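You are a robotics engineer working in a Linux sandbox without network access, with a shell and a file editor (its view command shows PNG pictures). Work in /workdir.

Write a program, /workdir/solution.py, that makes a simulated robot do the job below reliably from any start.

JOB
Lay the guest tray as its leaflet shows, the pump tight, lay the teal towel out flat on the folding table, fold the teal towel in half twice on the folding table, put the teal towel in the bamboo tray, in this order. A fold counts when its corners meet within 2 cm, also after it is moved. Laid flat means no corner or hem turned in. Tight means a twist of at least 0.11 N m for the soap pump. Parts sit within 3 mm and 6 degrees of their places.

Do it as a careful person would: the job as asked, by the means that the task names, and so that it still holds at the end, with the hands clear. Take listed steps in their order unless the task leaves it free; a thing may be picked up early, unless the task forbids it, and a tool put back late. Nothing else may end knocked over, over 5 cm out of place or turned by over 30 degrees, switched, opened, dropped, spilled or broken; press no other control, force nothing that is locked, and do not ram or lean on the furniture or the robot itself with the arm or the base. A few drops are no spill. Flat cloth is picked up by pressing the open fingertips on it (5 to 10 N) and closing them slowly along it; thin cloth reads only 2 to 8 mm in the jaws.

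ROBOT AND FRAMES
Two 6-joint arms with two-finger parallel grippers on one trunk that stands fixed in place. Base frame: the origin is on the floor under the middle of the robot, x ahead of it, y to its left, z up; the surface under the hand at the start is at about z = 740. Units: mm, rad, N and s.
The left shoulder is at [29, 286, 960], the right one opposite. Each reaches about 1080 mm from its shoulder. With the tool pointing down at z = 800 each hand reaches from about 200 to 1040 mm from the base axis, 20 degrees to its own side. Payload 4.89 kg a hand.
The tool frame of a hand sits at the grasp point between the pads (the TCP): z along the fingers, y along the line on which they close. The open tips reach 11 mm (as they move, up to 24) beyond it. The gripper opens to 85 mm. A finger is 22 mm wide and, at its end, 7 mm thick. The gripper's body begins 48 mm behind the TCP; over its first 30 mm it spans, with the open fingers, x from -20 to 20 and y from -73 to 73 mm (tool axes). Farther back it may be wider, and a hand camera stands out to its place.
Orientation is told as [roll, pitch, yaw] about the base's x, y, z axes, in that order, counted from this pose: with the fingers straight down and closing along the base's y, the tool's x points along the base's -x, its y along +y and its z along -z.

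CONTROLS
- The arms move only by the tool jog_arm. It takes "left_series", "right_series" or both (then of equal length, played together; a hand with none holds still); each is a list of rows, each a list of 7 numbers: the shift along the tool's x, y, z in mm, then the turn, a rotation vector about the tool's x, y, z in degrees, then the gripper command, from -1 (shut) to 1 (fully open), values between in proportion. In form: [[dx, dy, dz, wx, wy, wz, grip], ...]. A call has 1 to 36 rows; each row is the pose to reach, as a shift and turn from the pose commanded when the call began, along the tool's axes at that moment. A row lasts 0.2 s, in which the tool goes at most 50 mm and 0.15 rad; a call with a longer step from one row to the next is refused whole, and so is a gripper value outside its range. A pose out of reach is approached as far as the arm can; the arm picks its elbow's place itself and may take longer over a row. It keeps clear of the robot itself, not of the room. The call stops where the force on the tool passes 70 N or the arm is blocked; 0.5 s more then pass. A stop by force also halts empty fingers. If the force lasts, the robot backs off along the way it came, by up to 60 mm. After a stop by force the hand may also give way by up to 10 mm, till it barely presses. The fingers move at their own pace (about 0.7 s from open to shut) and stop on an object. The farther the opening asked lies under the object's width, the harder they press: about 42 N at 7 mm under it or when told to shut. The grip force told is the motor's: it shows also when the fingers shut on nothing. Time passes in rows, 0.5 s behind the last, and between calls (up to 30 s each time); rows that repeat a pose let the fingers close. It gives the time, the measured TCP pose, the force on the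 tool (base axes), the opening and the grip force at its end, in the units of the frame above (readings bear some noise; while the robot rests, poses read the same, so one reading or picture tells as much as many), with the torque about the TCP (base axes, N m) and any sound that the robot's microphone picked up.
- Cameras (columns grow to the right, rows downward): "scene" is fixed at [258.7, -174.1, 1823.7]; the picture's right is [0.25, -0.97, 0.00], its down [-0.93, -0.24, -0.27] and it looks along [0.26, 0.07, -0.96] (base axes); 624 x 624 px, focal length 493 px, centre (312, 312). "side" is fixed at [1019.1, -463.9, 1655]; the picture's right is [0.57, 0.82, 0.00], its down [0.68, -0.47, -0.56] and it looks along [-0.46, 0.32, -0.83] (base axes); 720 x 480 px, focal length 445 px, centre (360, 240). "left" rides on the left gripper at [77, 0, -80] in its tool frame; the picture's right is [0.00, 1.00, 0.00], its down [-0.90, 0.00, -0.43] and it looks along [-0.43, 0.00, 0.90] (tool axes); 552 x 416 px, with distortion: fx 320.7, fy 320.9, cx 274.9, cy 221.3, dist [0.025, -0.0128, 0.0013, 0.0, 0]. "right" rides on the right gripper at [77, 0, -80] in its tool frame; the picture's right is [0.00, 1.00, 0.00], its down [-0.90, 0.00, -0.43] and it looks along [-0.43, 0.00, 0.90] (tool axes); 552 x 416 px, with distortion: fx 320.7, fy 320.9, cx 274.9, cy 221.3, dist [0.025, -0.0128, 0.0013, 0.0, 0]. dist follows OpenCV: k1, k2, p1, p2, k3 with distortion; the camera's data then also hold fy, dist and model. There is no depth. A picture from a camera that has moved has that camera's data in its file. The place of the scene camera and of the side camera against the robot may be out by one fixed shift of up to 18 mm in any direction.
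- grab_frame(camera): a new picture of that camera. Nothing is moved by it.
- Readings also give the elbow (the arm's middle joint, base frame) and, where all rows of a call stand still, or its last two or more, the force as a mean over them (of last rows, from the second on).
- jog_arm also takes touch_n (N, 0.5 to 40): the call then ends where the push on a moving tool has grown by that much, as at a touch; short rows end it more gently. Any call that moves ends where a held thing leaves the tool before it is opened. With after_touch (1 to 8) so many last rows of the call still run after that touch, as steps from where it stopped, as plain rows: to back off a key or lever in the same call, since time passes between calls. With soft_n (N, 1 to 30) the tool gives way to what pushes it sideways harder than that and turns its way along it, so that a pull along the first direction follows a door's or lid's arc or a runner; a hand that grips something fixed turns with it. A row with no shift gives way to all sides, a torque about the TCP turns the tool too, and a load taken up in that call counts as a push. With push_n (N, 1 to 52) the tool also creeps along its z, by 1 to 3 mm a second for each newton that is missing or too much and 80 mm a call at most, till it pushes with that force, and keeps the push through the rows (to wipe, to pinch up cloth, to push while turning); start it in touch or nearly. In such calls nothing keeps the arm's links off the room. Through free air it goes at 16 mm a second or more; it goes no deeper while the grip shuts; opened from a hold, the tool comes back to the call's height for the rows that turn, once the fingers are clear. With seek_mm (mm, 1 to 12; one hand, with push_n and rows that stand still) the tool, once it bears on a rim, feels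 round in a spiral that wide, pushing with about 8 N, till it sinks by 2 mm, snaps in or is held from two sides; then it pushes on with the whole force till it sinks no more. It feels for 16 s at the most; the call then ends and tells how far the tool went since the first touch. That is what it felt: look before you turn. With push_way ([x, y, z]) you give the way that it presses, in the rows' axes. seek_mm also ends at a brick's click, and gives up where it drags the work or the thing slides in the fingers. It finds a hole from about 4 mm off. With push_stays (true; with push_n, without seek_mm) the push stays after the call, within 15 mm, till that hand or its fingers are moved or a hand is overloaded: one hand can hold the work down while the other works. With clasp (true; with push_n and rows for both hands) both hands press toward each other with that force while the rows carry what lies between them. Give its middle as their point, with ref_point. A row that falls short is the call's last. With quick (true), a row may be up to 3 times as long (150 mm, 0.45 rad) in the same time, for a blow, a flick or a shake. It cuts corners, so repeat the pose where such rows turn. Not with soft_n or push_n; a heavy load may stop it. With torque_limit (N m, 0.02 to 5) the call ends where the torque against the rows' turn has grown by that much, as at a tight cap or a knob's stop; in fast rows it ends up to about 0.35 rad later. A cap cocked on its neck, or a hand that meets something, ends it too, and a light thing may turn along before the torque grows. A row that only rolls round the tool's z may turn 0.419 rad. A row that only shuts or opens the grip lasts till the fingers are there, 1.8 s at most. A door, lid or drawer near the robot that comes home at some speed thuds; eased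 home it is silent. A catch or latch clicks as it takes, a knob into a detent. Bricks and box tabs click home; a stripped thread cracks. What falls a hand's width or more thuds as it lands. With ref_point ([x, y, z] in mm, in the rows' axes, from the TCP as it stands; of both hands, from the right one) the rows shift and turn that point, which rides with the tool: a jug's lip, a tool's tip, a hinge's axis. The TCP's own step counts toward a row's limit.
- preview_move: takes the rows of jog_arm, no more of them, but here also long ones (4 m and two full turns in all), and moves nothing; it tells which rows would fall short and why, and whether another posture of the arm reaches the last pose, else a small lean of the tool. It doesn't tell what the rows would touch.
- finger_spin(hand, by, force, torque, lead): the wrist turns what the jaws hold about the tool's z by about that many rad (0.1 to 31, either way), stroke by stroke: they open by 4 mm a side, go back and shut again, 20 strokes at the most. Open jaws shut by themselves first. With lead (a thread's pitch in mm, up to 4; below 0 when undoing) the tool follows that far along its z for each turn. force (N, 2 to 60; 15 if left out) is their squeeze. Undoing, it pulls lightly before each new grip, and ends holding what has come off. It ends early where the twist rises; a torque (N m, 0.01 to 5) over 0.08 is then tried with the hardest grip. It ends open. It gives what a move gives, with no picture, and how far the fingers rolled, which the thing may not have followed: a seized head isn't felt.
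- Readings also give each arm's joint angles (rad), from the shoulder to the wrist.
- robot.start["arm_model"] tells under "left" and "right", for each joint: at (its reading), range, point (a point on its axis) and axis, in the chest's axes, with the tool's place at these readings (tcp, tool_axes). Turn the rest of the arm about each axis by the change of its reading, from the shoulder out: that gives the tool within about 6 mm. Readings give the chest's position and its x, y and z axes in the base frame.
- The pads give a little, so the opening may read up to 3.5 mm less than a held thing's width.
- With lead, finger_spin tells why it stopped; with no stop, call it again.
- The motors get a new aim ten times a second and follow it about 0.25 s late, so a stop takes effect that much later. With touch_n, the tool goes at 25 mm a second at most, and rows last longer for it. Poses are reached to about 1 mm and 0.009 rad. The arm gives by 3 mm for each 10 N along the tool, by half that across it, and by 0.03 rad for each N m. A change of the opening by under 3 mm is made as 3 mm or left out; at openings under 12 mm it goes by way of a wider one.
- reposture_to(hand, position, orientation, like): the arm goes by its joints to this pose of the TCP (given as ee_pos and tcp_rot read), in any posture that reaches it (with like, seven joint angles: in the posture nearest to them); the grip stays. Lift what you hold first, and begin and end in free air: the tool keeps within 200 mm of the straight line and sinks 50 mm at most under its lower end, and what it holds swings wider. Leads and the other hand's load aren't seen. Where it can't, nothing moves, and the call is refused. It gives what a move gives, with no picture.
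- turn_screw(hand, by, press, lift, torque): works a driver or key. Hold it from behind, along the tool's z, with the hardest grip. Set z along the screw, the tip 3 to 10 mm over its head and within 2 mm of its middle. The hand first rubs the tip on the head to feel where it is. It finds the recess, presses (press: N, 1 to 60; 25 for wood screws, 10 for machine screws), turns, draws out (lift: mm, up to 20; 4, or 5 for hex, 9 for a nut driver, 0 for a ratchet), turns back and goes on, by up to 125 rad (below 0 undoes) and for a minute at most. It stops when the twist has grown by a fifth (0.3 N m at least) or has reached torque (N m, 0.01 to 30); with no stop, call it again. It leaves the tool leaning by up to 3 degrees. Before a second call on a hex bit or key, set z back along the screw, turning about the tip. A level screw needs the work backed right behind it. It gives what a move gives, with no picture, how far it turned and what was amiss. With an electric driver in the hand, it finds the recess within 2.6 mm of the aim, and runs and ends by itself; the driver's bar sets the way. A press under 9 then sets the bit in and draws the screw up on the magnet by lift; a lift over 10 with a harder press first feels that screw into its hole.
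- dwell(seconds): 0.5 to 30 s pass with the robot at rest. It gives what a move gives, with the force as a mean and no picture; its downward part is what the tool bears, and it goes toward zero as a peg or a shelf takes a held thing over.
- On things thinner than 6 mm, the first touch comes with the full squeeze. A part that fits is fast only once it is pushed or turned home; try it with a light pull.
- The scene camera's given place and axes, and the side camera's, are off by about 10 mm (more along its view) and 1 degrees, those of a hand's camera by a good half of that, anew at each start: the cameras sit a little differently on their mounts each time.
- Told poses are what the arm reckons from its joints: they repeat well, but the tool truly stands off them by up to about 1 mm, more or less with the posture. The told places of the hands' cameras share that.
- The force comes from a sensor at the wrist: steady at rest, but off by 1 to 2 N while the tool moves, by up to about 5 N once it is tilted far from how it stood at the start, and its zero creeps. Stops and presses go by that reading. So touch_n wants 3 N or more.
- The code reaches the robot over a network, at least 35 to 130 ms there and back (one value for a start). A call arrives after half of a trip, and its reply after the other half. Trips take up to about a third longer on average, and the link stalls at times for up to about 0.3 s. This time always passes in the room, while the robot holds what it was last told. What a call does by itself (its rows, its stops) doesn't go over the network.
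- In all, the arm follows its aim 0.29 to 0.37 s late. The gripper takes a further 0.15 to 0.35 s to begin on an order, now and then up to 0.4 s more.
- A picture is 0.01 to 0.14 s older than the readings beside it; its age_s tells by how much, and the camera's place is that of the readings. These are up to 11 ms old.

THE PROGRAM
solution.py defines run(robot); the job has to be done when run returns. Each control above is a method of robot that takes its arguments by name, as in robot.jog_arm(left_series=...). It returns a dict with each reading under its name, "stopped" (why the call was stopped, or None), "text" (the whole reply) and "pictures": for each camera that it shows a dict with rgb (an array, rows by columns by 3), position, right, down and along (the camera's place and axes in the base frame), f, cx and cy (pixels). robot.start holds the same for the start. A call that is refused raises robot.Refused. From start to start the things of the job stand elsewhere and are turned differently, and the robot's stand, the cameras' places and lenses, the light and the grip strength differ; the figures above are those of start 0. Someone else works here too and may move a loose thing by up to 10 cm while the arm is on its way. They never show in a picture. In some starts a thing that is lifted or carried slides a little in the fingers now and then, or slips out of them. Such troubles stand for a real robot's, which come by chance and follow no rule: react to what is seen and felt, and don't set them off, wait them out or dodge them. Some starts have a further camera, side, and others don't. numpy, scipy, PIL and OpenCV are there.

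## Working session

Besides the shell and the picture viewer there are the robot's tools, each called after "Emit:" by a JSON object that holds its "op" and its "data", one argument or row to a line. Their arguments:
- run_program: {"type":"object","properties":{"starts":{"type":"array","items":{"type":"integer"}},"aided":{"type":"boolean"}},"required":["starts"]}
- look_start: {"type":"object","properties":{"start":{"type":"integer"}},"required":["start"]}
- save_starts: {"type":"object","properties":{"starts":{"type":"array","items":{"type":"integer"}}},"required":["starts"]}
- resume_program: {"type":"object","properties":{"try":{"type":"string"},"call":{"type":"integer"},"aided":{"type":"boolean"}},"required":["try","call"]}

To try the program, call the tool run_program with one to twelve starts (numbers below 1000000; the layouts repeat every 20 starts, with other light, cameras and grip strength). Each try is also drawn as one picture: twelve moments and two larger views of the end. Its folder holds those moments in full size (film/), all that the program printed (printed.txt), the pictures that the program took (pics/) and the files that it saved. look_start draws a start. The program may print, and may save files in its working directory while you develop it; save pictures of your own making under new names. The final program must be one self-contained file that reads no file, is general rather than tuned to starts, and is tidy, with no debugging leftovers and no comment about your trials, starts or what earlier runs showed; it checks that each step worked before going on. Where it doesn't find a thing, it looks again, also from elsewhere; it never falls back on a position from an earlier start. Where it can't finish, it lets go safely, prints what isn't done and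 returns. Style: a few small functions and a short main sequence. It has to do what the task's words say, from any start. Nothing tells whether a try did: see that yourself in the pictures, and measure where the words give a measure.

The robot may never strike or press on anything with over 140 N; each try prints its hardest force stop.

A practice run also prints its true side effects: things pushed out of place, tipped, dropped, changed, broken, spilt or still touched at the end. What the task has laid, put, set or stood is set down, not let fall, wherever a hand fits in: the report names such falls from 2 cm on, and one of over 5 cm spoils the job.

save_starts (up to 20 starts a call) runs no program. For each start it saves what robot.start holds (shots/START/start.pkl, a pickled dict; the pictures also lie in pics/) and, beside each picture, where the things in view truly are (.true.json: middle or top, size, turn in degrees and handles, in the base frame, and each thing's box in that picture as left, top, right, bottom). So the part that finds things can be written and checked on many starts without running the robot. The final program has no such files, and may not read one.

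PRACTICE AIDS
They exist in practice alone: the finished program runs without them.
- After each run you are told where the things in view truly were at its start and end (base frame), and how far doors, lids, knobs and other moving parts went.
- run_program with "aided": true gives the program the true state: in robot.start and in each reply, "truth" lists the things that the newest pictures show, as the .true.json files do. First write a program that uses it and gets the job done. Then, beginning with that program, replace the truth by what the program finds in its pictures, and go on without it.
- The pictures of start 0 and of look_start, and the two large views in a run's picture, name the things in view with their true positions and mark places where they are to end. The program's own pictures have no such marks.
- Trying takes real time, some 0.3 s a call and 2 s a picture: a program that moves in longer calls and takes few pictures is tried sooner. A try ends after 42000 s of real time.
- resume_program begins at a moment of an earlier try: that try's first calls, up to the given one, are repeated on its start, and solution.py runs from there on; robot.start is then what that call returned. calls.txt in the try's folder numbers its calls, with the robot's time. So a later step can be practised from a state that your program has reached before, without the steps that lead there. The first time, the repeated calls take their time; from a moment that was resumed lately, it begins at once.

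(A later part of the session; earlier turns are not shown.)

```bash
cd /workdir && cat src/c_pump.py src/c_table.py src/d_rig.py src/e_survey.py
```

```text
# ---------------------------------------------------------------- the pump

Pump = namedtuple("Pump", "tip axis spout")
PUMP_RINGS, SPOUT = ((15.0, 70.0), (8.5, 94.0)), 88.5


def whiteness(view):
    return np.log(cv2.GaussianBlur(view.rgb.min(2), (0, 0), 0.6) + 25)


def direction(azimuth, elevation):
    return np.stack([np.cos(azimuth) * np.cos(elevation), np.sin(azimuth) * np.cos(elevation), np.sin(elevation)], -1)


def slopes(view):
    grey = np.log(cv2.GaussianBlur(view.rgb.mean(2), (0, 0), 0.7) + 40)
    return np.dstack([cv2.Sobel(grey, cv2.CV_32F, *order, scale=1 / 8) for order in ((1, 0), (0, 1))])


def edge_strength(view, slope, points, normals):
    """How clearly the picture has an edge, of either sign, across each normal."""
    pixels = view.project(points)
    normal = view.project(points + normals) - pixels
    along = abs((view.sample(slope, pixels) * normal).sum(-1)) / norm(normal, axis=-1)
    return np.minimum(along / 0.08, 1) * view.sample(view.clear, pixels)


def lying_score(view, white, slope, guesses):
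    """How well each guess (tip x, y, z, azimuth and elevation toward the head) shows a white tube on a chrome collar."""
    tip, axis = guesses[:, None, :3], direction(guesses[:, 3], guesses[:, 4])[:, None]
    side = np.cross(axis, tip - view.frame()[0])
    side /= norm(side, axis=2, keepdims=True)

    def spots(lengths, offsets):
        pairs = np.array(list(product(lengths, offsets)))
        return tip + axis * pairs[:, :1] + side * pairs[:, 1:]

    lengths = np.r_[-2, 2, 7:48:5]
    tube = view.sample(white, view.project(spots(lengths, (-10, -4, -1.2, 1.2, 4, 10)))).reshape(len(tip), -1, 6)
    core = tube[..., 2:4].mean(2)
    ridge = np.tanh(np.minimum(tube[..., 2] - tube[..., 1], tube[..., 3] - tube[..., 4]) / 0.3)
    ridge[:, 0] = np.tanh((core[:, 1] - core[:, 0]) / 0.25)
    ridge = (ridge * view.sample(view.clear, view.project(spots(lengths, [0])))).mean(1)
    alone = np.clip((core - tube[..., [0, 5]].max(2))[:, 3:].mean(1) / 0.25, 0, 1)
    stripes = edge_strength(view, slope, spots((57, 65), range(-12, 13, 4)), side).mean(1)
    head = edge_strength(view, slope, spots((86, 91), (-8, -4, 0, 4, 8)), side).mean(1)
    collar = view.sample(white, view.project(spots((56, 61, 66), range(-12, 13, 3))))
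    grey = np.clip((np.median(core, 1) - np.median(collar, 1)) / 0.4, 0, 1)
    return ridge * np.prod([0.3 + 0.7 * np.minimum(sign, 1) for sign in (alone, stripes / 0.4, head / 0.4, grey)], 0)


def climb(score, start, spread, rounds=14):
    """Maximises a score of many guesses at once by sampling round the best ones."""
    random, centre, spread = np.random.default_rng(0), np.array(start, float), np.array(spread, float)
    for _ in range(rounds):
        guesses = centre + spread * random.standard_normal((600, len(centre)))
        best = guesses[np.argsort(score(guesses))[-25:]]
        centre, spread = best.mean(0), 0.7 * best.std(0) + 0.3 * spread
    return centre, score(centre[None])[0]


def table_grid(middle, half, step):
    span = np.arange(-half, half + 1, step)
    return np.stack(np.meshgrid(span + middle[0], span + middle[1], indexing="ij"), -1).astype(float)


def peaks(score, window, count):
    rows, columns = np.nonzero(score == ndimage.maximum_filter(score, window))
    return [(rows[k], columns[k]) for k in np.argsort(-score[rows, columns])[:count]]


def tube_ends(view, middle, limit):
    """The pixels of both ends of whatever looks most like the white tube round middle."""
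    grid = table_grid(middle, 240, 1.5)
    pixels = view.project(np.insert(grid, 2, TABLE + 25, axis=2))
    white, clear = view.sample(whiteness(view), pixels), view.sample(view.clear, pixels) * (grid[..., 0] < limit)
    angles, scores = np.arange(32) * np.pi / 16, []
    for angle in angles:
        def moved(image, ahead, aside):
            way = (ahead * heading(angle) + aside * across(heading(angle))) / 1.5
            return cv2.warpAffine(image, np.c_[np.eye(2), -way[::-1]], image.shape[::-1])
        ridge = np.clip(white - np.maximum(moved(white, 0, 6), moved(white, 0, -6)), -0.1, 0.35) * clear
        scores.append(sum(moved(ridge, ahead, 0) for ahead in range(3, 44, 5))
                      + 2 * np.clip(moved(white, 3, 0) - moved(white, -4, 0), -0.1, 0.35) * clear)
    scores = np.array(scores)
    ends = [[at(grid[i, j] + length * heading(angles[scores[:, i, j].argmax()]), TABLE + 25) for length in (0, 50)]
            for i, j in peaks(scores.max(0), 21, 6)]
    return view.project(np.array(ends + [pair[::-1] for pair in ends]))


def tube_guesses(view, ends):
    """The ways in which a tube can lie so that the picture shows it between these two pixels."""
    guesses = []
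    for low, high in product(range(3, 70, 4), range(12, 50, 6)):
        tip = view.on_level(ends[0], TABLE + low)
        axis = unit(view.on_level(ends[1], TABLE + high) - tip)
        guesses.append(np.r_[tip, bearing(axis), np.arcsin(axis[2])])
    return np.array(guesses)


def find_spout(views, tip, axis, near=np.zeros(3)):
    """The way in which the spout points, within 25 degrees of near if that is given."""
    angles, first = np.radians(np.arange(360))[:, None, None], unit(np.cross(axis, [1, 0, 0.01]))
    spokes = np.cos(angles) * first + np.sin(angles) * np.cross(axis, first)
    strength = np.zeros((5, 360))
    for view in views:
        slope, sides = slopes(view), np.cross(spokes, tip + SPOUT * axis - view.frame()[0])
        sides /= norm(sides, axis=2, keepdims=True)
        for row, side in product(range(5), (-2.3, 2.3)):
            points = tip + (SPOUT + row - 2) * axis + spokes * np.arange(13, 28, 2)[:, None] + side * sides
            strength[row] += edge_strength(view, slope, points, sides).mean(1)
    strength = ndimage.gaussian_filter1d(strength, 3, mode="wrap").max(0)
    return spokes[np.argmax(strength * (spokes[:, 0] @ near >= 0.9 * norm(near))), 0]


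def lying_pump(views, middle, limit):
    """The pump if it lies near middle, no farther ahead than limit, with a score from 0 to 1."""
    maps = [(view, whiteness(view), slopes(view)) for view in views]

    def score(guesses):
        heights = guesses[:, 2:3] + np.sin(guesses[:, 4:]) * (0, 61, 88) - TABLE
        senseless = np.maximum((1, 13, 6) - heights, heights - (90, 50, 60)).clip(0).sum(1) + (guesses[:, 0] - limit).clip(0)
        return np.mean([lying_score(*each, guesses) for each in maps], 0) - senseless / 15

    groups = [tube_guesses(view, ends) for view in views for ends in tube_ends(view, middle, limit)]
    found = [climb(score, group[score(group).argmax()], (4, 4, 6, 0.08, 0.12), 2) for group in groups]
    found = [climb(score, guess, (3, 3, 5, 0.06, 0.12)) for guess, _ in sorted(found, key=lambda pair: -pair[1])[:4]]
    best, value = max(found, key=lambda pair: pair[1])
    tip, axis = best[:3], direction(*best[3:])
    return Pump(tip, axis, find_spout(views, tip, axis)), value


def standing_pump(views, middle, foot, half):
    """The pump if it stands near middle with its tip at the height foot, with a score from 0 to 1."""
    maps = [slopes(view) for view in views]
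    outward = direction(np.arange(16) * np.pi / 8, np.zeros(16))
    rings = np.concatenate([outward * radius + UP * (foot + height) for radius, height in PUMP_RINGS])
    normals = np.tile(outward, (len(PUMP_RINGS), 1))

    def score(places):
        points = np.insert(places, 2, 0, axis=1)[:, None] + rings
        return np.mean([edge_strength(v, m, points, normals) - 0.5 * edge_strength(v, m, points, np.cross(normals, UP))
                        for v, m in zip(views, maps)], (0, 2))

    grid = table_grid(middle, half, 2.5)
    coarse = np.array([score(row) for row in grid])
    best, value = max((climb(score, grid[peak], (2, 2), 4) for peak in peaks(coarse, 9, 3)), key=lambda pair: pair[1])
    return Pump(at(best, foot), UP, find_spout(views, at(best, foot), UP)), value


# ---------------------------------------------------------------- the table top

CELL = 4.0
CELLS = table_grid((650, 0), 720, CELL)


def tints(view):
    """Each pixel's log red/green, log blue/green and log brightness."""
    red, green, blue = np.log(cv2.GaussianBlur(view.rgb, (0, 0), 1.0) + 4).transpose(2, 0, 1)
    return np.dstack([red - green, blue - green, green])


def table_tint(tint):
    """The commonest bluish grey among these tints."""
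    span = np.arange(-0.35, 0.36, 0.01)
    counts = np.histogram2d(tint[:, 0], tint[:, 1], [span, span])[0] * (span[None, 1:] > span[1:, None])
    best = span[list(peaks(ndimage.gaussian_filter(counts, 2), 5, 1)[0])] + 0.005
    return np.median(tint[norm(tint[:, :2] - best, axis=1) < 0.05], 0)


def bare_cells(view):
    """The cells in which this picture shows the bare table."""
    pixels = view.project(np.insert(CELLS, 2, TABLE, axis=2))
    tint, seen = view.sample(tints(view), pixels), view.sample(view.clear, pixels) > 0.99
    tint -= table_tint(tint[seen])
    blue = ndimage.uniform_filter(tint[..., 1] - tint[..., 0], 3)
    green = ndimage.uniform_filter(tint[..., 1] + tint[..., 0], 3)
    return seen & (blue > -0.09) & (blue < 0.2) & (abs(green) < 0.16) & (tint[..., 2] < 0.35) & (tint[..., 2] > -0.7)


def bare_table(views):
    """The largest stretch of bare table in these pictures."""
    cells = ndimage.binary_opening(np.any([bare_cells(view) for view in views], 0), iterations=2)
    labels, count = ndimage.label(cells)
    return labels == 1 + np.argmax(np.bincount(labels.ravel(), minlength=count + 2)[1:])


def room(cells):
    """Each cell's distance from the nearest cell that is not among cells."""
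    return ndimage.distance_transform_edt(cells) * CELL


# ---------------------------------------------------------------- the arms

CAMERA = np.array([77.0, 0.0, -80.0])
SIDE = {"left": 1, "right": -1}
OTHER = {"left": "right", "right": "left"}
SHOULDER = {hand: np.array([60.0, 420.0 * SIDE[hand]]) for hand in HANDS}
PARK = {hand: np.array([450.0, 600.0 * SIDE[hand], 1150.0]) for hand in HANDS}
CLEAR = TABLE + 190


def spare_reach(hand, point):
    """How much farther out than point the hand reaches with the tool pointing down."""
    return 925 - (point[..., 2] - TABLE) ** 2 / 1400 - norm(point[..., :2] - SHOULDER[hand], axis=-1)


def nearer_hand(point):
    return "left" if point[1] > 0 else "right"


def swing(hand, point):
    """The tool's yaw at point when the wrist is in the middle of its range."""
    way = point[:2] - SHOULDER[hand]
    return bearing(way) + SIDE[hand] * np.arcsin(min(140 / norm(way), 1))


def tip_reach(opening):
    """How far the fingertips stand beyond the TCP at this opening."""
    return 24 - 13 * (opening / 85) ** 2.2


def split_axes(axes, near):
    """Tool axes as a lean (rotation vector about x and y) and a yaw close to near."""
    normal = np.cross(-UP, axes[:, 2])
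    lean = unit(normal) * np.arctan2(norm(normal), -axes[2, 2])
    return np.r_[lean[:2], wrap(bearing(-turn(-lean) @ axes[:, 0]), near=near)]


def view_pose(target, distance, yaw=0.0, lean=0.0):
    """The tool pose from which the camera sees target above the fingers."""
    axes = tool_axes(yaw, lean)
    return target - axes @ (distance * unit([-0.2, 0, 0.98]) + CAMERA), axes


class Rig:
    """The robot, its latest readings and what it has found out about its cameras and the table."""

    def __init__(self, robot):
        self.robot, self.state = robot, robot.start
        self.opening = {hand: 85.0 for hand in HANDS}
        self.mount = {hand: np.zeros(6) for hand in HANDS}
        self.places, self.bare, self.free, self.spot = {}, None, np.inf, None

    def jog(self, **arguments):
        """Tells whether the move ended at a touch that was asked for; any other stop is trouble."""
        self.state = self.robot.jog_arm(**arguments)
        stopped = self.state["stopped"]
        if stopped and ("left the tool" in stopped or not {"touch_n", "torque_limit", "seek_mm"} & set(arguments)):
            raise Trouble(stopped)
        return bool(stopped)

    def steps(self, hand, steps, **options):
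        """Plays shifts and turns given in the tool's own axes."""
        return self.jog(**{hand + "_series": [[*step, self.opening[hand] / 42.5 - 1] for step in steps]}, **options)

    def position(self, hand):
        return np.array(self.state[hand + "_ee_pos"], float)

    def axes(self, hand):
        return tool_axes(*self.state[hand + "_tcp_rot"][::-1])

    def yaw(self, hand):
        """The tool's yaw as the joints give it, not wrapped round."""
        joints = self.state[hand + "_joint angles"]
        return SIDE[hand] * (joints[6] - joints[0])

    def width(self, hand):
        return self.state[hand + "_gripper_width"]

    def force(self, hand):
        return np.array(self.state[hand + "_wrist_force"], float)

    def twisting(self, hand):
        return self.state[hand + "_ft_torque"][2]

    def look(self, hand):
        picture = self.robot.grab_frame(camera=hand)["pictures"][hand]
        return View(picture, self.mount[hand], shut=self.width(hand) < 40)

    def plan(self, stages, pace):
        """Poses in small steps through stages, each a dict of hand: (position, axes); None keeps a value."""
        hands = list(stages[0])
        now = np.array([np.r_[self.position(hand), split_axes(self.axes(hand), self.yaw(hand))] for hand in hands])
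        steps = []
        for stage in stages:
            goal = now.copy()
            for row, hand in zip(goal, hands):
                position, axes = stage[hand]
                row[:3] = row[:3] if position is None else position
                row[3:] = row[3:] if axes is None else split_axes(axes, swing(hand, row))
                row[5] = np.clip(row[5], swing(hand, row) - 3, swing(hand, row) + 3)
            way = goal - now
            count = max(norm(way[:, :3], axis=1).max() / pace, norm(way[:, 3:], axis=1).max() / 0.11, 1)
            steps += list(np.linspace(now, goal, int(np.ceil(count)) + 1)[1:])
            now = goal
        return {hand: [(s[k, :3], turn(at(s[k, 3:], 0)) @ tool_axes(s[k, 5])) for s in steps]
                for k, hand in enumerate(hands)}

    def rows(self, hand, poses):
        position, axes = self.position(hand), self.axes(hand)
        return [[*(p - position) @ axes, *Rotation.from_matrix(axes.T @ a).as_rotvec(degrees=True),
                 self.opening[hand] / 42.5 - 1] for p, a in poses]

    def follow(self, *stages, pace=45, **options):
        """Moves through the stages; tells whether a touch ended the move."""
        plan = self.plan(stages, pace)
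        return any(self.jog(**{hand + "_series": self.rows(hand, plan[hand][first:first + 36]) for hand in plan}, **options)
                   for first in range(0, len(next(iter(plan.values()))), 36))

    def move(self, hand, position=None, axes=None, **options):
        return self.follow({hand: (position, axes)}, **options)

    def shift(self, hand, way, **options):
        return self.move(hand, self.position(hand) + way, **options)

    def settle(self, hand, position, axes, depth=0.0):
        """Works off the error of the point at this depth along the tool."""
        for _ in range(5):
            now, frame = self.position(hand), self.axes(hand)
            miss = position - now + depth * (axes - frame)[:, 2]
            twist = Rotation.from_matrix(frame.T @ axes).as_rotvec()[2]
            if norm(miss) > 15:
                raise Trouble("the arm does not get there")
            if norm(miss[:2]) < 0.35 and abs(miss[2]) < 1 and abs(twist) < 0.006:
                break
            self.move(hand, now + 0.6 * miss, frame @ turn(UP * 0.6 * twist))

    def grip(self, hand, opening, **options):
        self.opening[hand] = opening
        self.steps(hand, np.zeros((1, 6)), **options)
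        return self.width(hand)

    def fly(self, hand, position, axes):
        """Goes up, across and down to a pose."""
        now = self.position(hand)
        high = max(min(now[2], position[2]), CLEAR)
        self.follow({hand: (at(now, max(now[2], high)), None)},
                    {hand: (at(position, max(position[2], high)), axes)}, {hand: (position, axes)})

    def park(self, hand):
        if norm(self.position(hand) - PARK[hand]) > 20:
            self.fly(hand, PARK[hand], tool_axes())

    def travel(self, hand, position, axes):
        self.park(OTHER[hand])
        self.fly(hand, position, axes)

    def glance(self, hand, target, distance, yaw=0.0, lean=0.0):
        """Takes the hand's camera to where it sees target, and returns its picture."""
        position, axes = view_pose(target, distance, yaw, lean)
        position[:2] += unit(SHOULDER[hand] - position[:2]) * max(0, 10 + 250 * lean - spare_reach(hand, position))
        self.opening[hand] = 85
        self.travel(hand, position, axes)
        return self.look(hand)


# ---------------------------------------------------------------- finding things

def lookouts(near):
    """Places to look at: near first, then the whole table."""
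    spots = [np.array(spot, float) for spot in product((430, 680), (-520, -180, 160, 500))]
    return [at(spot, TABLE + 20) for spot in [near, *sorted(spots, key=lambda spot: norm(spot - near[:2]))]]


def search(rig, shape):
    """A rough pose of the shape, wherever it is on the table."""
    guess = rig.places.get(shape.name)
    for lean, spot in product((0.1, -0.3), lookouts(np.array([550.0, 0.0]) if guess is None else guess)):
        pose = detect(rig.glance(nearer_hand(spot), spot, 430, 0, lean), shape, TABLE + 2 * (shape is not TRAY))
        if pose is not None:
            return pose
    raise Trouble(f"the {shape.name} is not to be seen")


def overview(rig):
    """Four pictures that cover the table; notes where it is bare."""
    views = []
    for pitch in (0.33, -0.1):
        rig.opening = {hand: 85.0 for hand in HANDS}
        rig.follow({hand: (at(rig.position(hand), max(rig.position(hand)[2], CLEAR)), None) for hand in HANDS},
                   {hand: (np.array([610, 265 * SIDE[hand], 1270]), tool_axes(0, pitch)) for hand in HANDS})
        views += [rig.look(hand) for hand in HANDS]
    rig.bare = bare_table(views)
    return views


def measure_camera(rig, hand, shapes, distance):
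    """Finds how the hand's camera really sits, from pictures of things taken from several sides."""
    poses = np.array([rig.places[shape.name] for shape in shapes])
    target = at(poses.mean(0), TABLE + 20)
    rig.mount[hand][:] = 0
    views = [rig.glance(hand, target, distance * share, yaw, lean)
             for yaw, lean, share in ((-1.2, 0, 1), (0, -0.2, 0.95), (0, 0.2, 0.7), (1.2, 0, 1), (np.pi / 2, 0.1, 0.7))]
    found = [(shape, detect(views[1], shape, pose[2], pose)) for shape, pose in zip(shapes, poses)]
    found = [(shape, pose) for shape, pose in found if pose is not None]
    poses, share = calibrate(views, found) if found else ([], 0)
    note("calibration", hand, share, rig.mount[hand] * [1, 1, 1, 1000, 1000, 1000], len(found))
    if share < 0.5:
        rig.mount[hand][:] = 0
        raise Trouble(f"the {hand} camera's pictures do not agree")
    rig.places.update({shape.name: pose for (shape, _), pose in zip(found, poses)})


def survey(rig):
    """Finds the trays' things and the bare table, and measures both hand cameras."""
    views = overview(rig)
    for shape in (TRAY, BOTTLE, DISH, SOAP):
        poses = (detect(view, shape, TABLE + 4 * (shape is not TRAY)) for view in views)
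        pose = next((pose for pose in poses if pose is not None), None)
        rig.places[shape.name] = search(rig, shape) if pose is None else pose
    measure_camera(rig, "right", [TRAY], 430)
    measure_camera(rig, "left", [BOTTLE, DISH, SOAP], 330)
    rig.places["pump"] = rig.places[DISH.name]


def close_views(rig, hand, target):
    return [rig.glance(hand, target, 240, 0, lean) for lean in (0.15, -0.3)]


def locate(rig, shape, choose_hand):
    """The shape's pose from two close pictures, and the hand that took them."""
    for _ in range(3):
        guess = rig.places[shape.name]
        hand = choose_hand(guess)
        views = close_views(rig, hand, guess[:3] + UP * shape.size[2])
        starts = [guess] + blobs(views[0], shape, TABLE + 6)
        pose, share = max((fit_pose(views, shape, start, 1) for start in starts), key=lambda fit: fit[1])
        note("locate", shape.name, hand, pose, share)
        rig.places[shape.name] = pose if share > 0.5 else search(rig, shape)
        if share > 0.5 and norm(pose[:2] - guess[:2]) < 50 and choose_hand(pose) == hand:
            return pose, hand
    raise Trouble(f"the {shape.name} is not seen well enough to be gripped")


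def view_tray(rig):
    """Takes the bamboo tray's pose anew."""
    for _ in range(3):
        tray = rig.places[TRAY.name]
        views = [rig.glance("right", placed([ahead, 0, 20], tray), distance, tray[3] + yaw, lean)
                 for ahead, distance, yaw, lean in ((90, 280, 0, -0.25), (60, 300, np.pi / 2, 0))]
        pose, share = fit_pose(views, TRAY, tray)
        note("tray", pose, share)
        rig.places[TRAY.name] = pose if share > 0.6 else search(rig, TRAY)
        if share > 0.6:
            return pose
    raise Trouble("the bamboo tray is not seen well enough")
```

```bash
cd /workdir && cat src/f_parts.py src/g_pump.py src/z_main.py
```

```text
# ---------------------------------------------------------------- bottle, dish and soap

Part = namedtuple("Part", "shape place rim grip")
BOTTLE_PART = Part(BOTTLE, (110.9, 60, 5), 15, 62)
DISH_PART = Part(DISH, (110.9, -42, 5), 15, 34)
SOAP_PART = Part(SOAP, (110.9, -42, 27), 5, 30)
ABOVE = TABLE + 120


def far_limit(rig):
    """How far ahead the table is free of the leaflet."""
    return rig.places[TRAY.name][0] + 175


def free_spot(rig, hands):
    """The roomiest spot of bare table that these hands reach."""
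    cells = np.insert(CELLS, 2, CLEAR + 50, axis=2)
    spare = np.min([spare_reach(hand, cells) for hand in hands], 0)
    worth = room(rig.bare) - 0.03 * abs(CELLS[..., 1]) + np.minimum(spare - 20, 0) - 0.5 * (CELLS[..., 0] - far_limit(rig) + 110).clip(0)
    return CELLS[np.unravel_index(worth.argmax(), worth.shape)]


def let_go(rig, hand):
    rig.grip(hand, min(85, rig.width(hand) + 16))
    rig.move(hand, at(rig.position(hand), max(rig.position(hand)[2] + 60, CLEAR)))


def set_aside(rig, hand, tipped=False):
    """Puts what the hand holds on a free spot that both hands reach, tipped over toward the camera's side up if asked."""
    spot = free_spot(rig, HANDS)
    axes = tool_axes(SIDE[hand] * np.pi / 2, 1.1) if tipped else tool_axes(rig.yaw(hand))
    position = at(spot - 35 * axes[:2, 2], ABOVE)
    rig.travel(hand, position, axes)
    rig.move(hand, at(position, TABLE + 10), touch_n=4)
    let_go(rig, hand)
    return at(spot, TABLE)


def free_hands(rig):
    """Sets down whatever is still held, lifts both hands clear and looks over the table."""
    for hand in HANDS:
        with suppress(Trouble, rig.robot.Refused):
            if rig.opening[hand] == 0 and rig.width(hand) > 2:
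                set_aside(rig, hand)
        let_go(rig, hand)
    overview(rig)


def squeeze(rig, hand, width):
    """Shuts the fingers on a thing of this width."""
    if abs(rig.grip(hand, 0) - width + 1) > 3:
        note("width", rig.width(hand), width)
        rig.grip(hand, min(85, width + 20))
        raise Trouble("the fingers did not close on the thing")


def close_on(rig, hand, position, axes, width):
    """Lowers the open hand round a thing of this width and grips it."""
    rig.opening[hand] = min(85, width + 22)
    rig.travel(hand, position - max(45, ABOVE - position[2]) * axes[:, 2], axes)
    if rig.move(hand, position, axes, touch_n=6):
        raise Trouble("the fingers met something on their way down")
    rig.settle(hand, position, axes)
    squeeze(rig, hand, width)


def insert(rig, hand, part):
    """Lowers the held part into its place, feeling for it if it meets the rim."""
    tray = rig.places[TRAY.name]
    seat, axes = placed(part.place, tray) + UP * part.grip, tool_axes(tray[3] + np.pi / 2)
    rig.travel(hand, at(seat, CLEAR), axes)
    rig.move(hand, seat + UP * (part.rim + 25), axes)
    if not rig.move(hand, seat + UP * (part.rim + 3), axes, touch_n=6):
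        rig.settle(hand, seat + UP * (part.rim + 3), axes, part.grip)
        rig.shift(hand, -UP * (part.rim + 12), touch_n=6)
    note("inserted", part.shape.name, rig.position(hand) - seat)
    if part.rim > 10 and rig.position(hand)[2] > seat[2] + 7:
        rig.steps(hand, np.zeros((3, 6)), push_n=10, seek_mm=4)
        note("sought", rig.position(hand) - seat, rig.state["stopped"])
    if rig.position(hand)[2] > seat[2] + 12:
        rig.move(hand, at(seat, CLEAR))
        rig.places[part.shape.name] = np.r_[set_aside(rig, hand), tray[3]]
        raise Trouble(f"the {part.shape.name} did not go into its place")
    rig.places[part.shape.name] = np.r_[placed(part.place, tray), tray[3]]
    let_go(rig, hand)


def is_seated(rig, part):
    tray = view_tray(rig)
    showing = part.shape._replace(size=np.subtract(part.shape.size, UP * part.rim))
    goal = np.r_[placed(part.place, tray) + UP * part.rim, tray[3]]
    pose, share = fit_pose(close_views(rig, "right", goal[:3] + UP * showing.size[2]), showing, goal, 1)
    note("seated", part.shape.name, (pose - goal) * [1, 1, 1, 57.3], share)
    rig.places[part.shape.name] = (pose + goal) / 2 - np.r_[UP * part.rim, 0]
    return share > 0.5 and norm(pose[:2] - goal[:2]) < 2.5 and pose[2] < goal[2] + 6 and abs(pose[3] - goal[3]) < 0.08


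def carrier(point):
    """The hand that takes a thing from point: the right one if it reaches that far."""
    return "right" if spare_reach("right", at(point, CLEAR)) > 10 else "left"


def pick_part(rig, part):
    pose, hand = locate(rig, part.shape, carrier)
    pose[3] = wrap(pose[3], np.pi / 2 if part.shape is BOTTLE else np.pi)
    close_on(rig, hand, pose[:3] + UP * part.grip, tool_axes(pose[3] + np.pi / 2), part.shape.size[0])
    rig.move(hand, at(pose, CLEAR))
    return hand, pose


def lay_part(rig, part):
    """Brings a part to its place in the bamboo tray, by way of the table if neither hand reaches both."""
    view_tray(rig)
    hand, pose = pick_part(rig, part)
    if spare_reach(hand, at(placed(part.place, rig.places[TRAY.name]), CLEAR)) < 10:
        rig.places[part.shape.name] = np.r_[set_aside(rig, hand), pose[3]]
        hand, _ = pick_part(rig, part)
    insert(rig, hand, part)
    if not is_seated(rig, part):
        raise Trouble(f"the {part.shape.name} does not sit in its place")


# ---------------------------------------------------------------- mounting the pump

COLLAR, COLLAR_WIDTH = 76.0, 30.0
TIP_IN_STAND, TIP_ON_NECK = TABLE + 14, TABLE + 37


def neck(rig):
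    return rig.places[BOTTLE.name][:3]


def round_views(rig, hand, target, distance):
    return [rig.glance(hand, target, distance, yaw) for yaw in (0, -1, 1)]


def pump_on_bottle(rig):
    place = placed(BOTTLE_PART.place, view_tray(rig))
    pump, value = standing_pump(round_views(rig, "right", at(place, TABLE + 110), 200), place, TIP_ON_NECK - 5, 8)
    note("on bottle", pump.tip - place, np.degrees(wrap(bearing(pump.spout) - rig.places[TRAY.name][3] - np.pi)), value)
    rig.places[BOTTLE.name][:2] = (pump.tip[:2] + place[:2]) / 2 if value > 0.38 else place[:2]
    return pump if value > 0.38 else None


def check_standing(rig, pump):
    """Looks closely with the hand that reaches the pump and, if possible, the bottle too."""
    hand = max(HANDS, key=lambda each: min(spare_reach(each, at(point, CLEAR + 30)) for point in (pump.tip, neck(rig))))
    hand = hand if spare_reach(hand, at(pump.tip, CLEAR + 30)) > 0 else OTHER[hand]
    return hand, *standing_pump(round_views(rig, hand, pump.tip + UP * 80, 200), pump.tip, TIP_IN_STAND, 15)


def check_lying(rig, pump, limit):
    """Looks closely from above and from both sides."""
    middle = pump.tip + 40 * pump.axis
    hand = "left" if spare_reach("left", at(middle, CLEAR)) > 40 else "right"
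    views = [rig.glance(hand, middle, 250, bearing(pump.axis) + quarter * np.pi / 2, lean)
             for quarter, lean in ((1, -0.3), (0, 0.15), (-1, -0.3))]
    return hand, *lying_pump(views, middle, limit)


def find_pump(rig):
    """The loose pump, standing or lying, and the hand that is to take it."""
    limit = far_limit(rig)
    for spot in lookouts(rig.places["pump"]):
        views = round_views(rig, nearer_hand(spot), spot, 400)
        pump, value = standing_pump(views, spot, TIP_IN_STAND, 150)
        note("standing", pump.tip, pump.spout, value)
        if value > 0.38 and norm(pump.tip[:2] - neck(rig)[:2]) > 40:
            hand, pump, value = check_standing(rig, pump)
            note("close", pump.tip, pump.spout, value)
            if value > 0.45:
                return pump, hand
        pump, value = lying_pump(views, spot, limit)
        note("lying", pump.tip, pump.axis, value)
        if value > 0.35:
            hand, pump, value = check_lying(rig, pump, limit)
            note("close", pump.tip, pump.axis, value)
            if value > 0.55:
                return pump, hand
    raise Trouble("the pump is not to be seen")


def grip_collar(rig, hand, pump):
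    close_on(rig, hand, pump.tip + UP * COLLAR, tool_axes(wrap(bearing(pump.spout), np.pi)), COLLAR_WIDTH)


def grip_lying(rig, hand, pump):
    """Grips the lying pump by its collar or else by its tube, wherever the fingers get well past it."""
    axes = tool_axes(bearing(pump.axis))
    for needed, (along, width) in product((7, 2), ((58, COLLAR_WIDTH), (30, 5), (10, 5))):
        point = pump.tip + along * pump.axis
        low = at(point, max(point[2] - 15, TABLE + 1) + tip_reach(width))
        rig.opening[hand] = width + 13
        rig.travel(hand, at(low, ABOVE), axes)
        touched = rig.move(hand, low, axes, touch_n=4)
        depth = point[2] + tip_reach(width) - rig.position(hand)[2]
        note("lying grip", along, touched, depth)
        if depth > needed:
            rig.shift(hand, UP * (1 + touched))
            squeeze(rig, hand, width)
            return width


def offer(rig, pump):
    """The left hand tilts the pump's head up toward the right shoulder; gives the pump as it then is."""
    own = np.array([pump.tip - rig.position("left"), pump.axis, pump.spout]) @ rig.axes("left")
    own[:2, 1] = 0
    axes = tool_axes(-2.3, np.arcsin(pump.axis[2]) / 2 - np.pi / 4)
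    rig.travel("left", at(free_spot(rig, HANDS), TABLE + 160) - axes @ (own[0] + COLLAR * own[1]), axes)
    tip, axis, spout = own @ rig.axes("left").T
    return Pump(rig.position("left") + tip, unit(axis), spout)


def hand_over(rig, pump):
    """The right hand takes the collar from the left one, crosswise, with its camera on the spout's side."""
    collar, front = pump.tip + COLLAR * pump.axis, rig.axes("left")[:, 1]
    front = front * np.sign(front @ pump.spout)
    axes = np.c_[front, np.cross(front, pump.axis), -pump.axis]
    rig.opening["right"] = COLLAR_WIDTH + 20
    rig.fly("right", collar + 55 * pump.axis, axes)
    rig.settle("right", collar + 55 * pump.axis, axes)
    try:
        if rig.move("right", collar, axes, touch_n=6):
            note("met", (rig.position("right") - collar) @ axes, rig.force("right") @ axes)
            raise Trouble("the right hand met something at the pump")
        rig.settle("right", collar, axes)
        squeeze(rig, "right", COLLAR_WIDTH)
    except Trouble:
        rig.shift("right", 120 * pump.axis)
        raise
    note("handed", rig.force("left"), rig.force("right"))
    rig.grip("left", COLLAR_WIDTH + 14)
    rig.shift("left", -70 * rig.axes("left")[:, 2])
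    return pump.spout @ rig.axes("right")


def take_pump(rig):
    """Gets the pump's collar into a hand that reaches the bottle; gives the hand and the spout's way in the tool's axes."""
    for _ in range(4):
        pump, hand = find_pump(rig)
        rig.places["pump"] = pump.tip
        if pump.axis is UP:
            grip_collar(rig, hand, pump)
            rig.shift(hand, UP * 70)
            if spare_reach(hand, at(neck(rig), CLEAR + 20)) > 5:
                return hand, pump.spout @ rig.axes(hand)
            rig.places["pump"] = set_aside(rig, hand, tipped=True)
            continue
        width = grip_lying(rig, hand, pump)
        if width is None:
            raise Trouble("the fingers find no room round the pump")
        if hand == "left" and width == COLLAR_WIDTH:
            return "right", hand_over(rig, offer(rig, pump))
        rig.places["pump"] = set_aside(rig, hand)
    raise Trouble("no hand gets the pump to the bottle")


def drop_in(rig, hand, axes):
    """Lowers the pump's tube into the bottle and its collar onto the neck."""
    seat = at(neck(rig), TIP_ON_NECK + COLLAR)
    rig.travel(hand, seat + UP * 90, axes)
    for x, y in ((0, 0), (4, 0), (-4, 0), (0, 4), (0, -4), (8, 0), (-8, 0), (12, 0), (-12, 0)):
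        over = seat + axes @ [x, y, -72]
        rig.move(hand, over, axes)
        rig.settle(hand, over, axes, COLLAR)
        touched = rig.shift(hand, -UP * 32, touch_n=3)
        note("drop", x, y, touched, rig.position(hand) - seat)
        if not touched:
            break
        rig.move(hand, at(rig.position(hand), over[2]))
    else:
        rig.places["pump"] = set_aside(rig, hand, tipped=True)
        raise Trouble("the pump's tube did not go into the bottle")
    if not rig.move(hand, seat + UP * 16, touch_n=4):
        rig.settle(hand, seat + UP * 16, axes, 25)
        rig.shift(hand, -UP * 24, touch_n=3, pace=1.5)
    note("dropped", rig.position(hand) - seat, rig.force(hand))


def twist(rig, hand, angle):
    """Turns the held collar clockwise by angle; tells whether it became tight on the way."""
    goal, rest = rig.yaw(hand) - angle, rig.twisting(hand)
    turns = np.linspace(0, np.degrees(angle), int(abs(angle) / 0.12) + 2)[1:]
    if rig.steps(hand, np.outer(turns, [0, 0, 0, 0, 0, 1]), push_n=4, torque_limit=0.13 if angle > 0 else 0.6):
        while rig.yaw(hand) > goal:
            rig.steps(hand, [[0, 0, 0, 0, 0, 3]] * 3)
            note("twist", np.degrees(rig.yaw(hand) - goal), rig.twisting(hand), rest)
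            if rig.twisting(hand) - rest > 0.17:
                return True
    return False


def turn_collar(rig, hand, strokes):
    """Turns the held collar by these angles, gripping it anew in between; gives the turn at which it was tight, or 0."""
    place, turned = at(neck(rig), TIP_ON_NECK + COLLAR + 1), 0
    for stroke in strokes:
        if turned:
            axes = tool_axes(rig.yaw(hand) + stroke)
            rig.grip(hand, 85)
            rig.move(hand, place, axes)
            rig.settle(hand, place, axes)
            squeeze(rig, hand, COLLAR_WIDTH)
        yaw = rig.yaw(hand)
        tight = twist(rig, hand, stroke)
        turned += yaw - rig.yaw(hand)
        note("stroke", np.degrees(turned), rig.position(hand) - place, rig.twisting(hand), tight)
        if tight:
            return turned
    return 0


def screw_on(rig, hand, spout):
    """Sets the pump on the neck and screws it down; tells whether it became tight at the end of the thread."""
    rig.places["pump"] = neck(rig)
    drop_in(rig, hand, tool_axes(np.clip(rig.places[TRAY.name][3] + bearing(spout), -1.2, 1.2)))
    try:
        return turn_collar(rig, hand, [np.pi / 2] + 6 * [np.pi]) > 3.5 * np.pi
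    finally:
        let_go(rig, hand)


def unscrew(rig, pump):
    """Takes the pump off the bottle again; gives the hand and the spout's way in the tool's axes."""
    grip_collar(rig, "right", pump)
    spout = pump.spout @ rig.axes("right")
    turn_collar(rig, "right", [-np.pi / 2] + 4 * [-np.pi])
    rig.shift("right", UP * 75)
    return "right", spout


def mount_pump(rig):
    """Screws the pump tight on the bottle, with its spout toward the tray's large compartment."""
    pump = pump_on_bottle(rig) if norm(rig.places["pump"][:2] - neck(rig)[:2]) < 100 else None
    if not (screw_on(rig, *(unscrew(rig, pump) if pump else take_pump(rig))) and pump_on_bottle(rig)):
        raise Trouble("the pump is not tight on the bottle")


# ---------------------------------------------------------------- the job

def attempt(rig, tries, recover, step, *arguments):
    """Repeats a step until it has worked, freeing the hands after each trouble; tells whether it did."""
    for _ in range(tries):
        try:
            step(rig, *arguments)
            return True
        except Exception as trouble:
            note("trouble", step.__name__, repr(trouble), __import__("traceback").format_exc() if not isinstance(trouble, Trouble) else "")
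            print("Trouble:", trouble)
            with suppress(Trouble, rig.robot.Refused):
                recover(rig)
    return False


def run(robot):
    rig = Rig(robot)
    limits = np.linspace(17, 20, 14)
    steps = [("finding the things", 3, free_hands, survey),
             ("the bottle in its pocket", 6, free_hands, lay_part, BOTTLE_PART),
             ("the pump tight on the bottle", 8, free_hands, mount_pump),
             ("the dish in its pocket", 6, free_hands, lay_part, DISH_PART),
             ("the soap in the dish", 6, free_hands, lay_part, SOAP_PART),
             ("the towel folded and in the tray", len(limits), put_down_towel, fold_and_stow, iter(limits))]
    while steps and attempt(rig, *steps[0][1:]):
        note("done", steps[0][0])
        steps.pop(0)
    with suppress(Trouble, robot.Refused):
        for hand in HANDS:
            rig.park(hand)
    print("Not done: " + "; ".join(step[0] for step in steps) if steps else "The job is done.")
```

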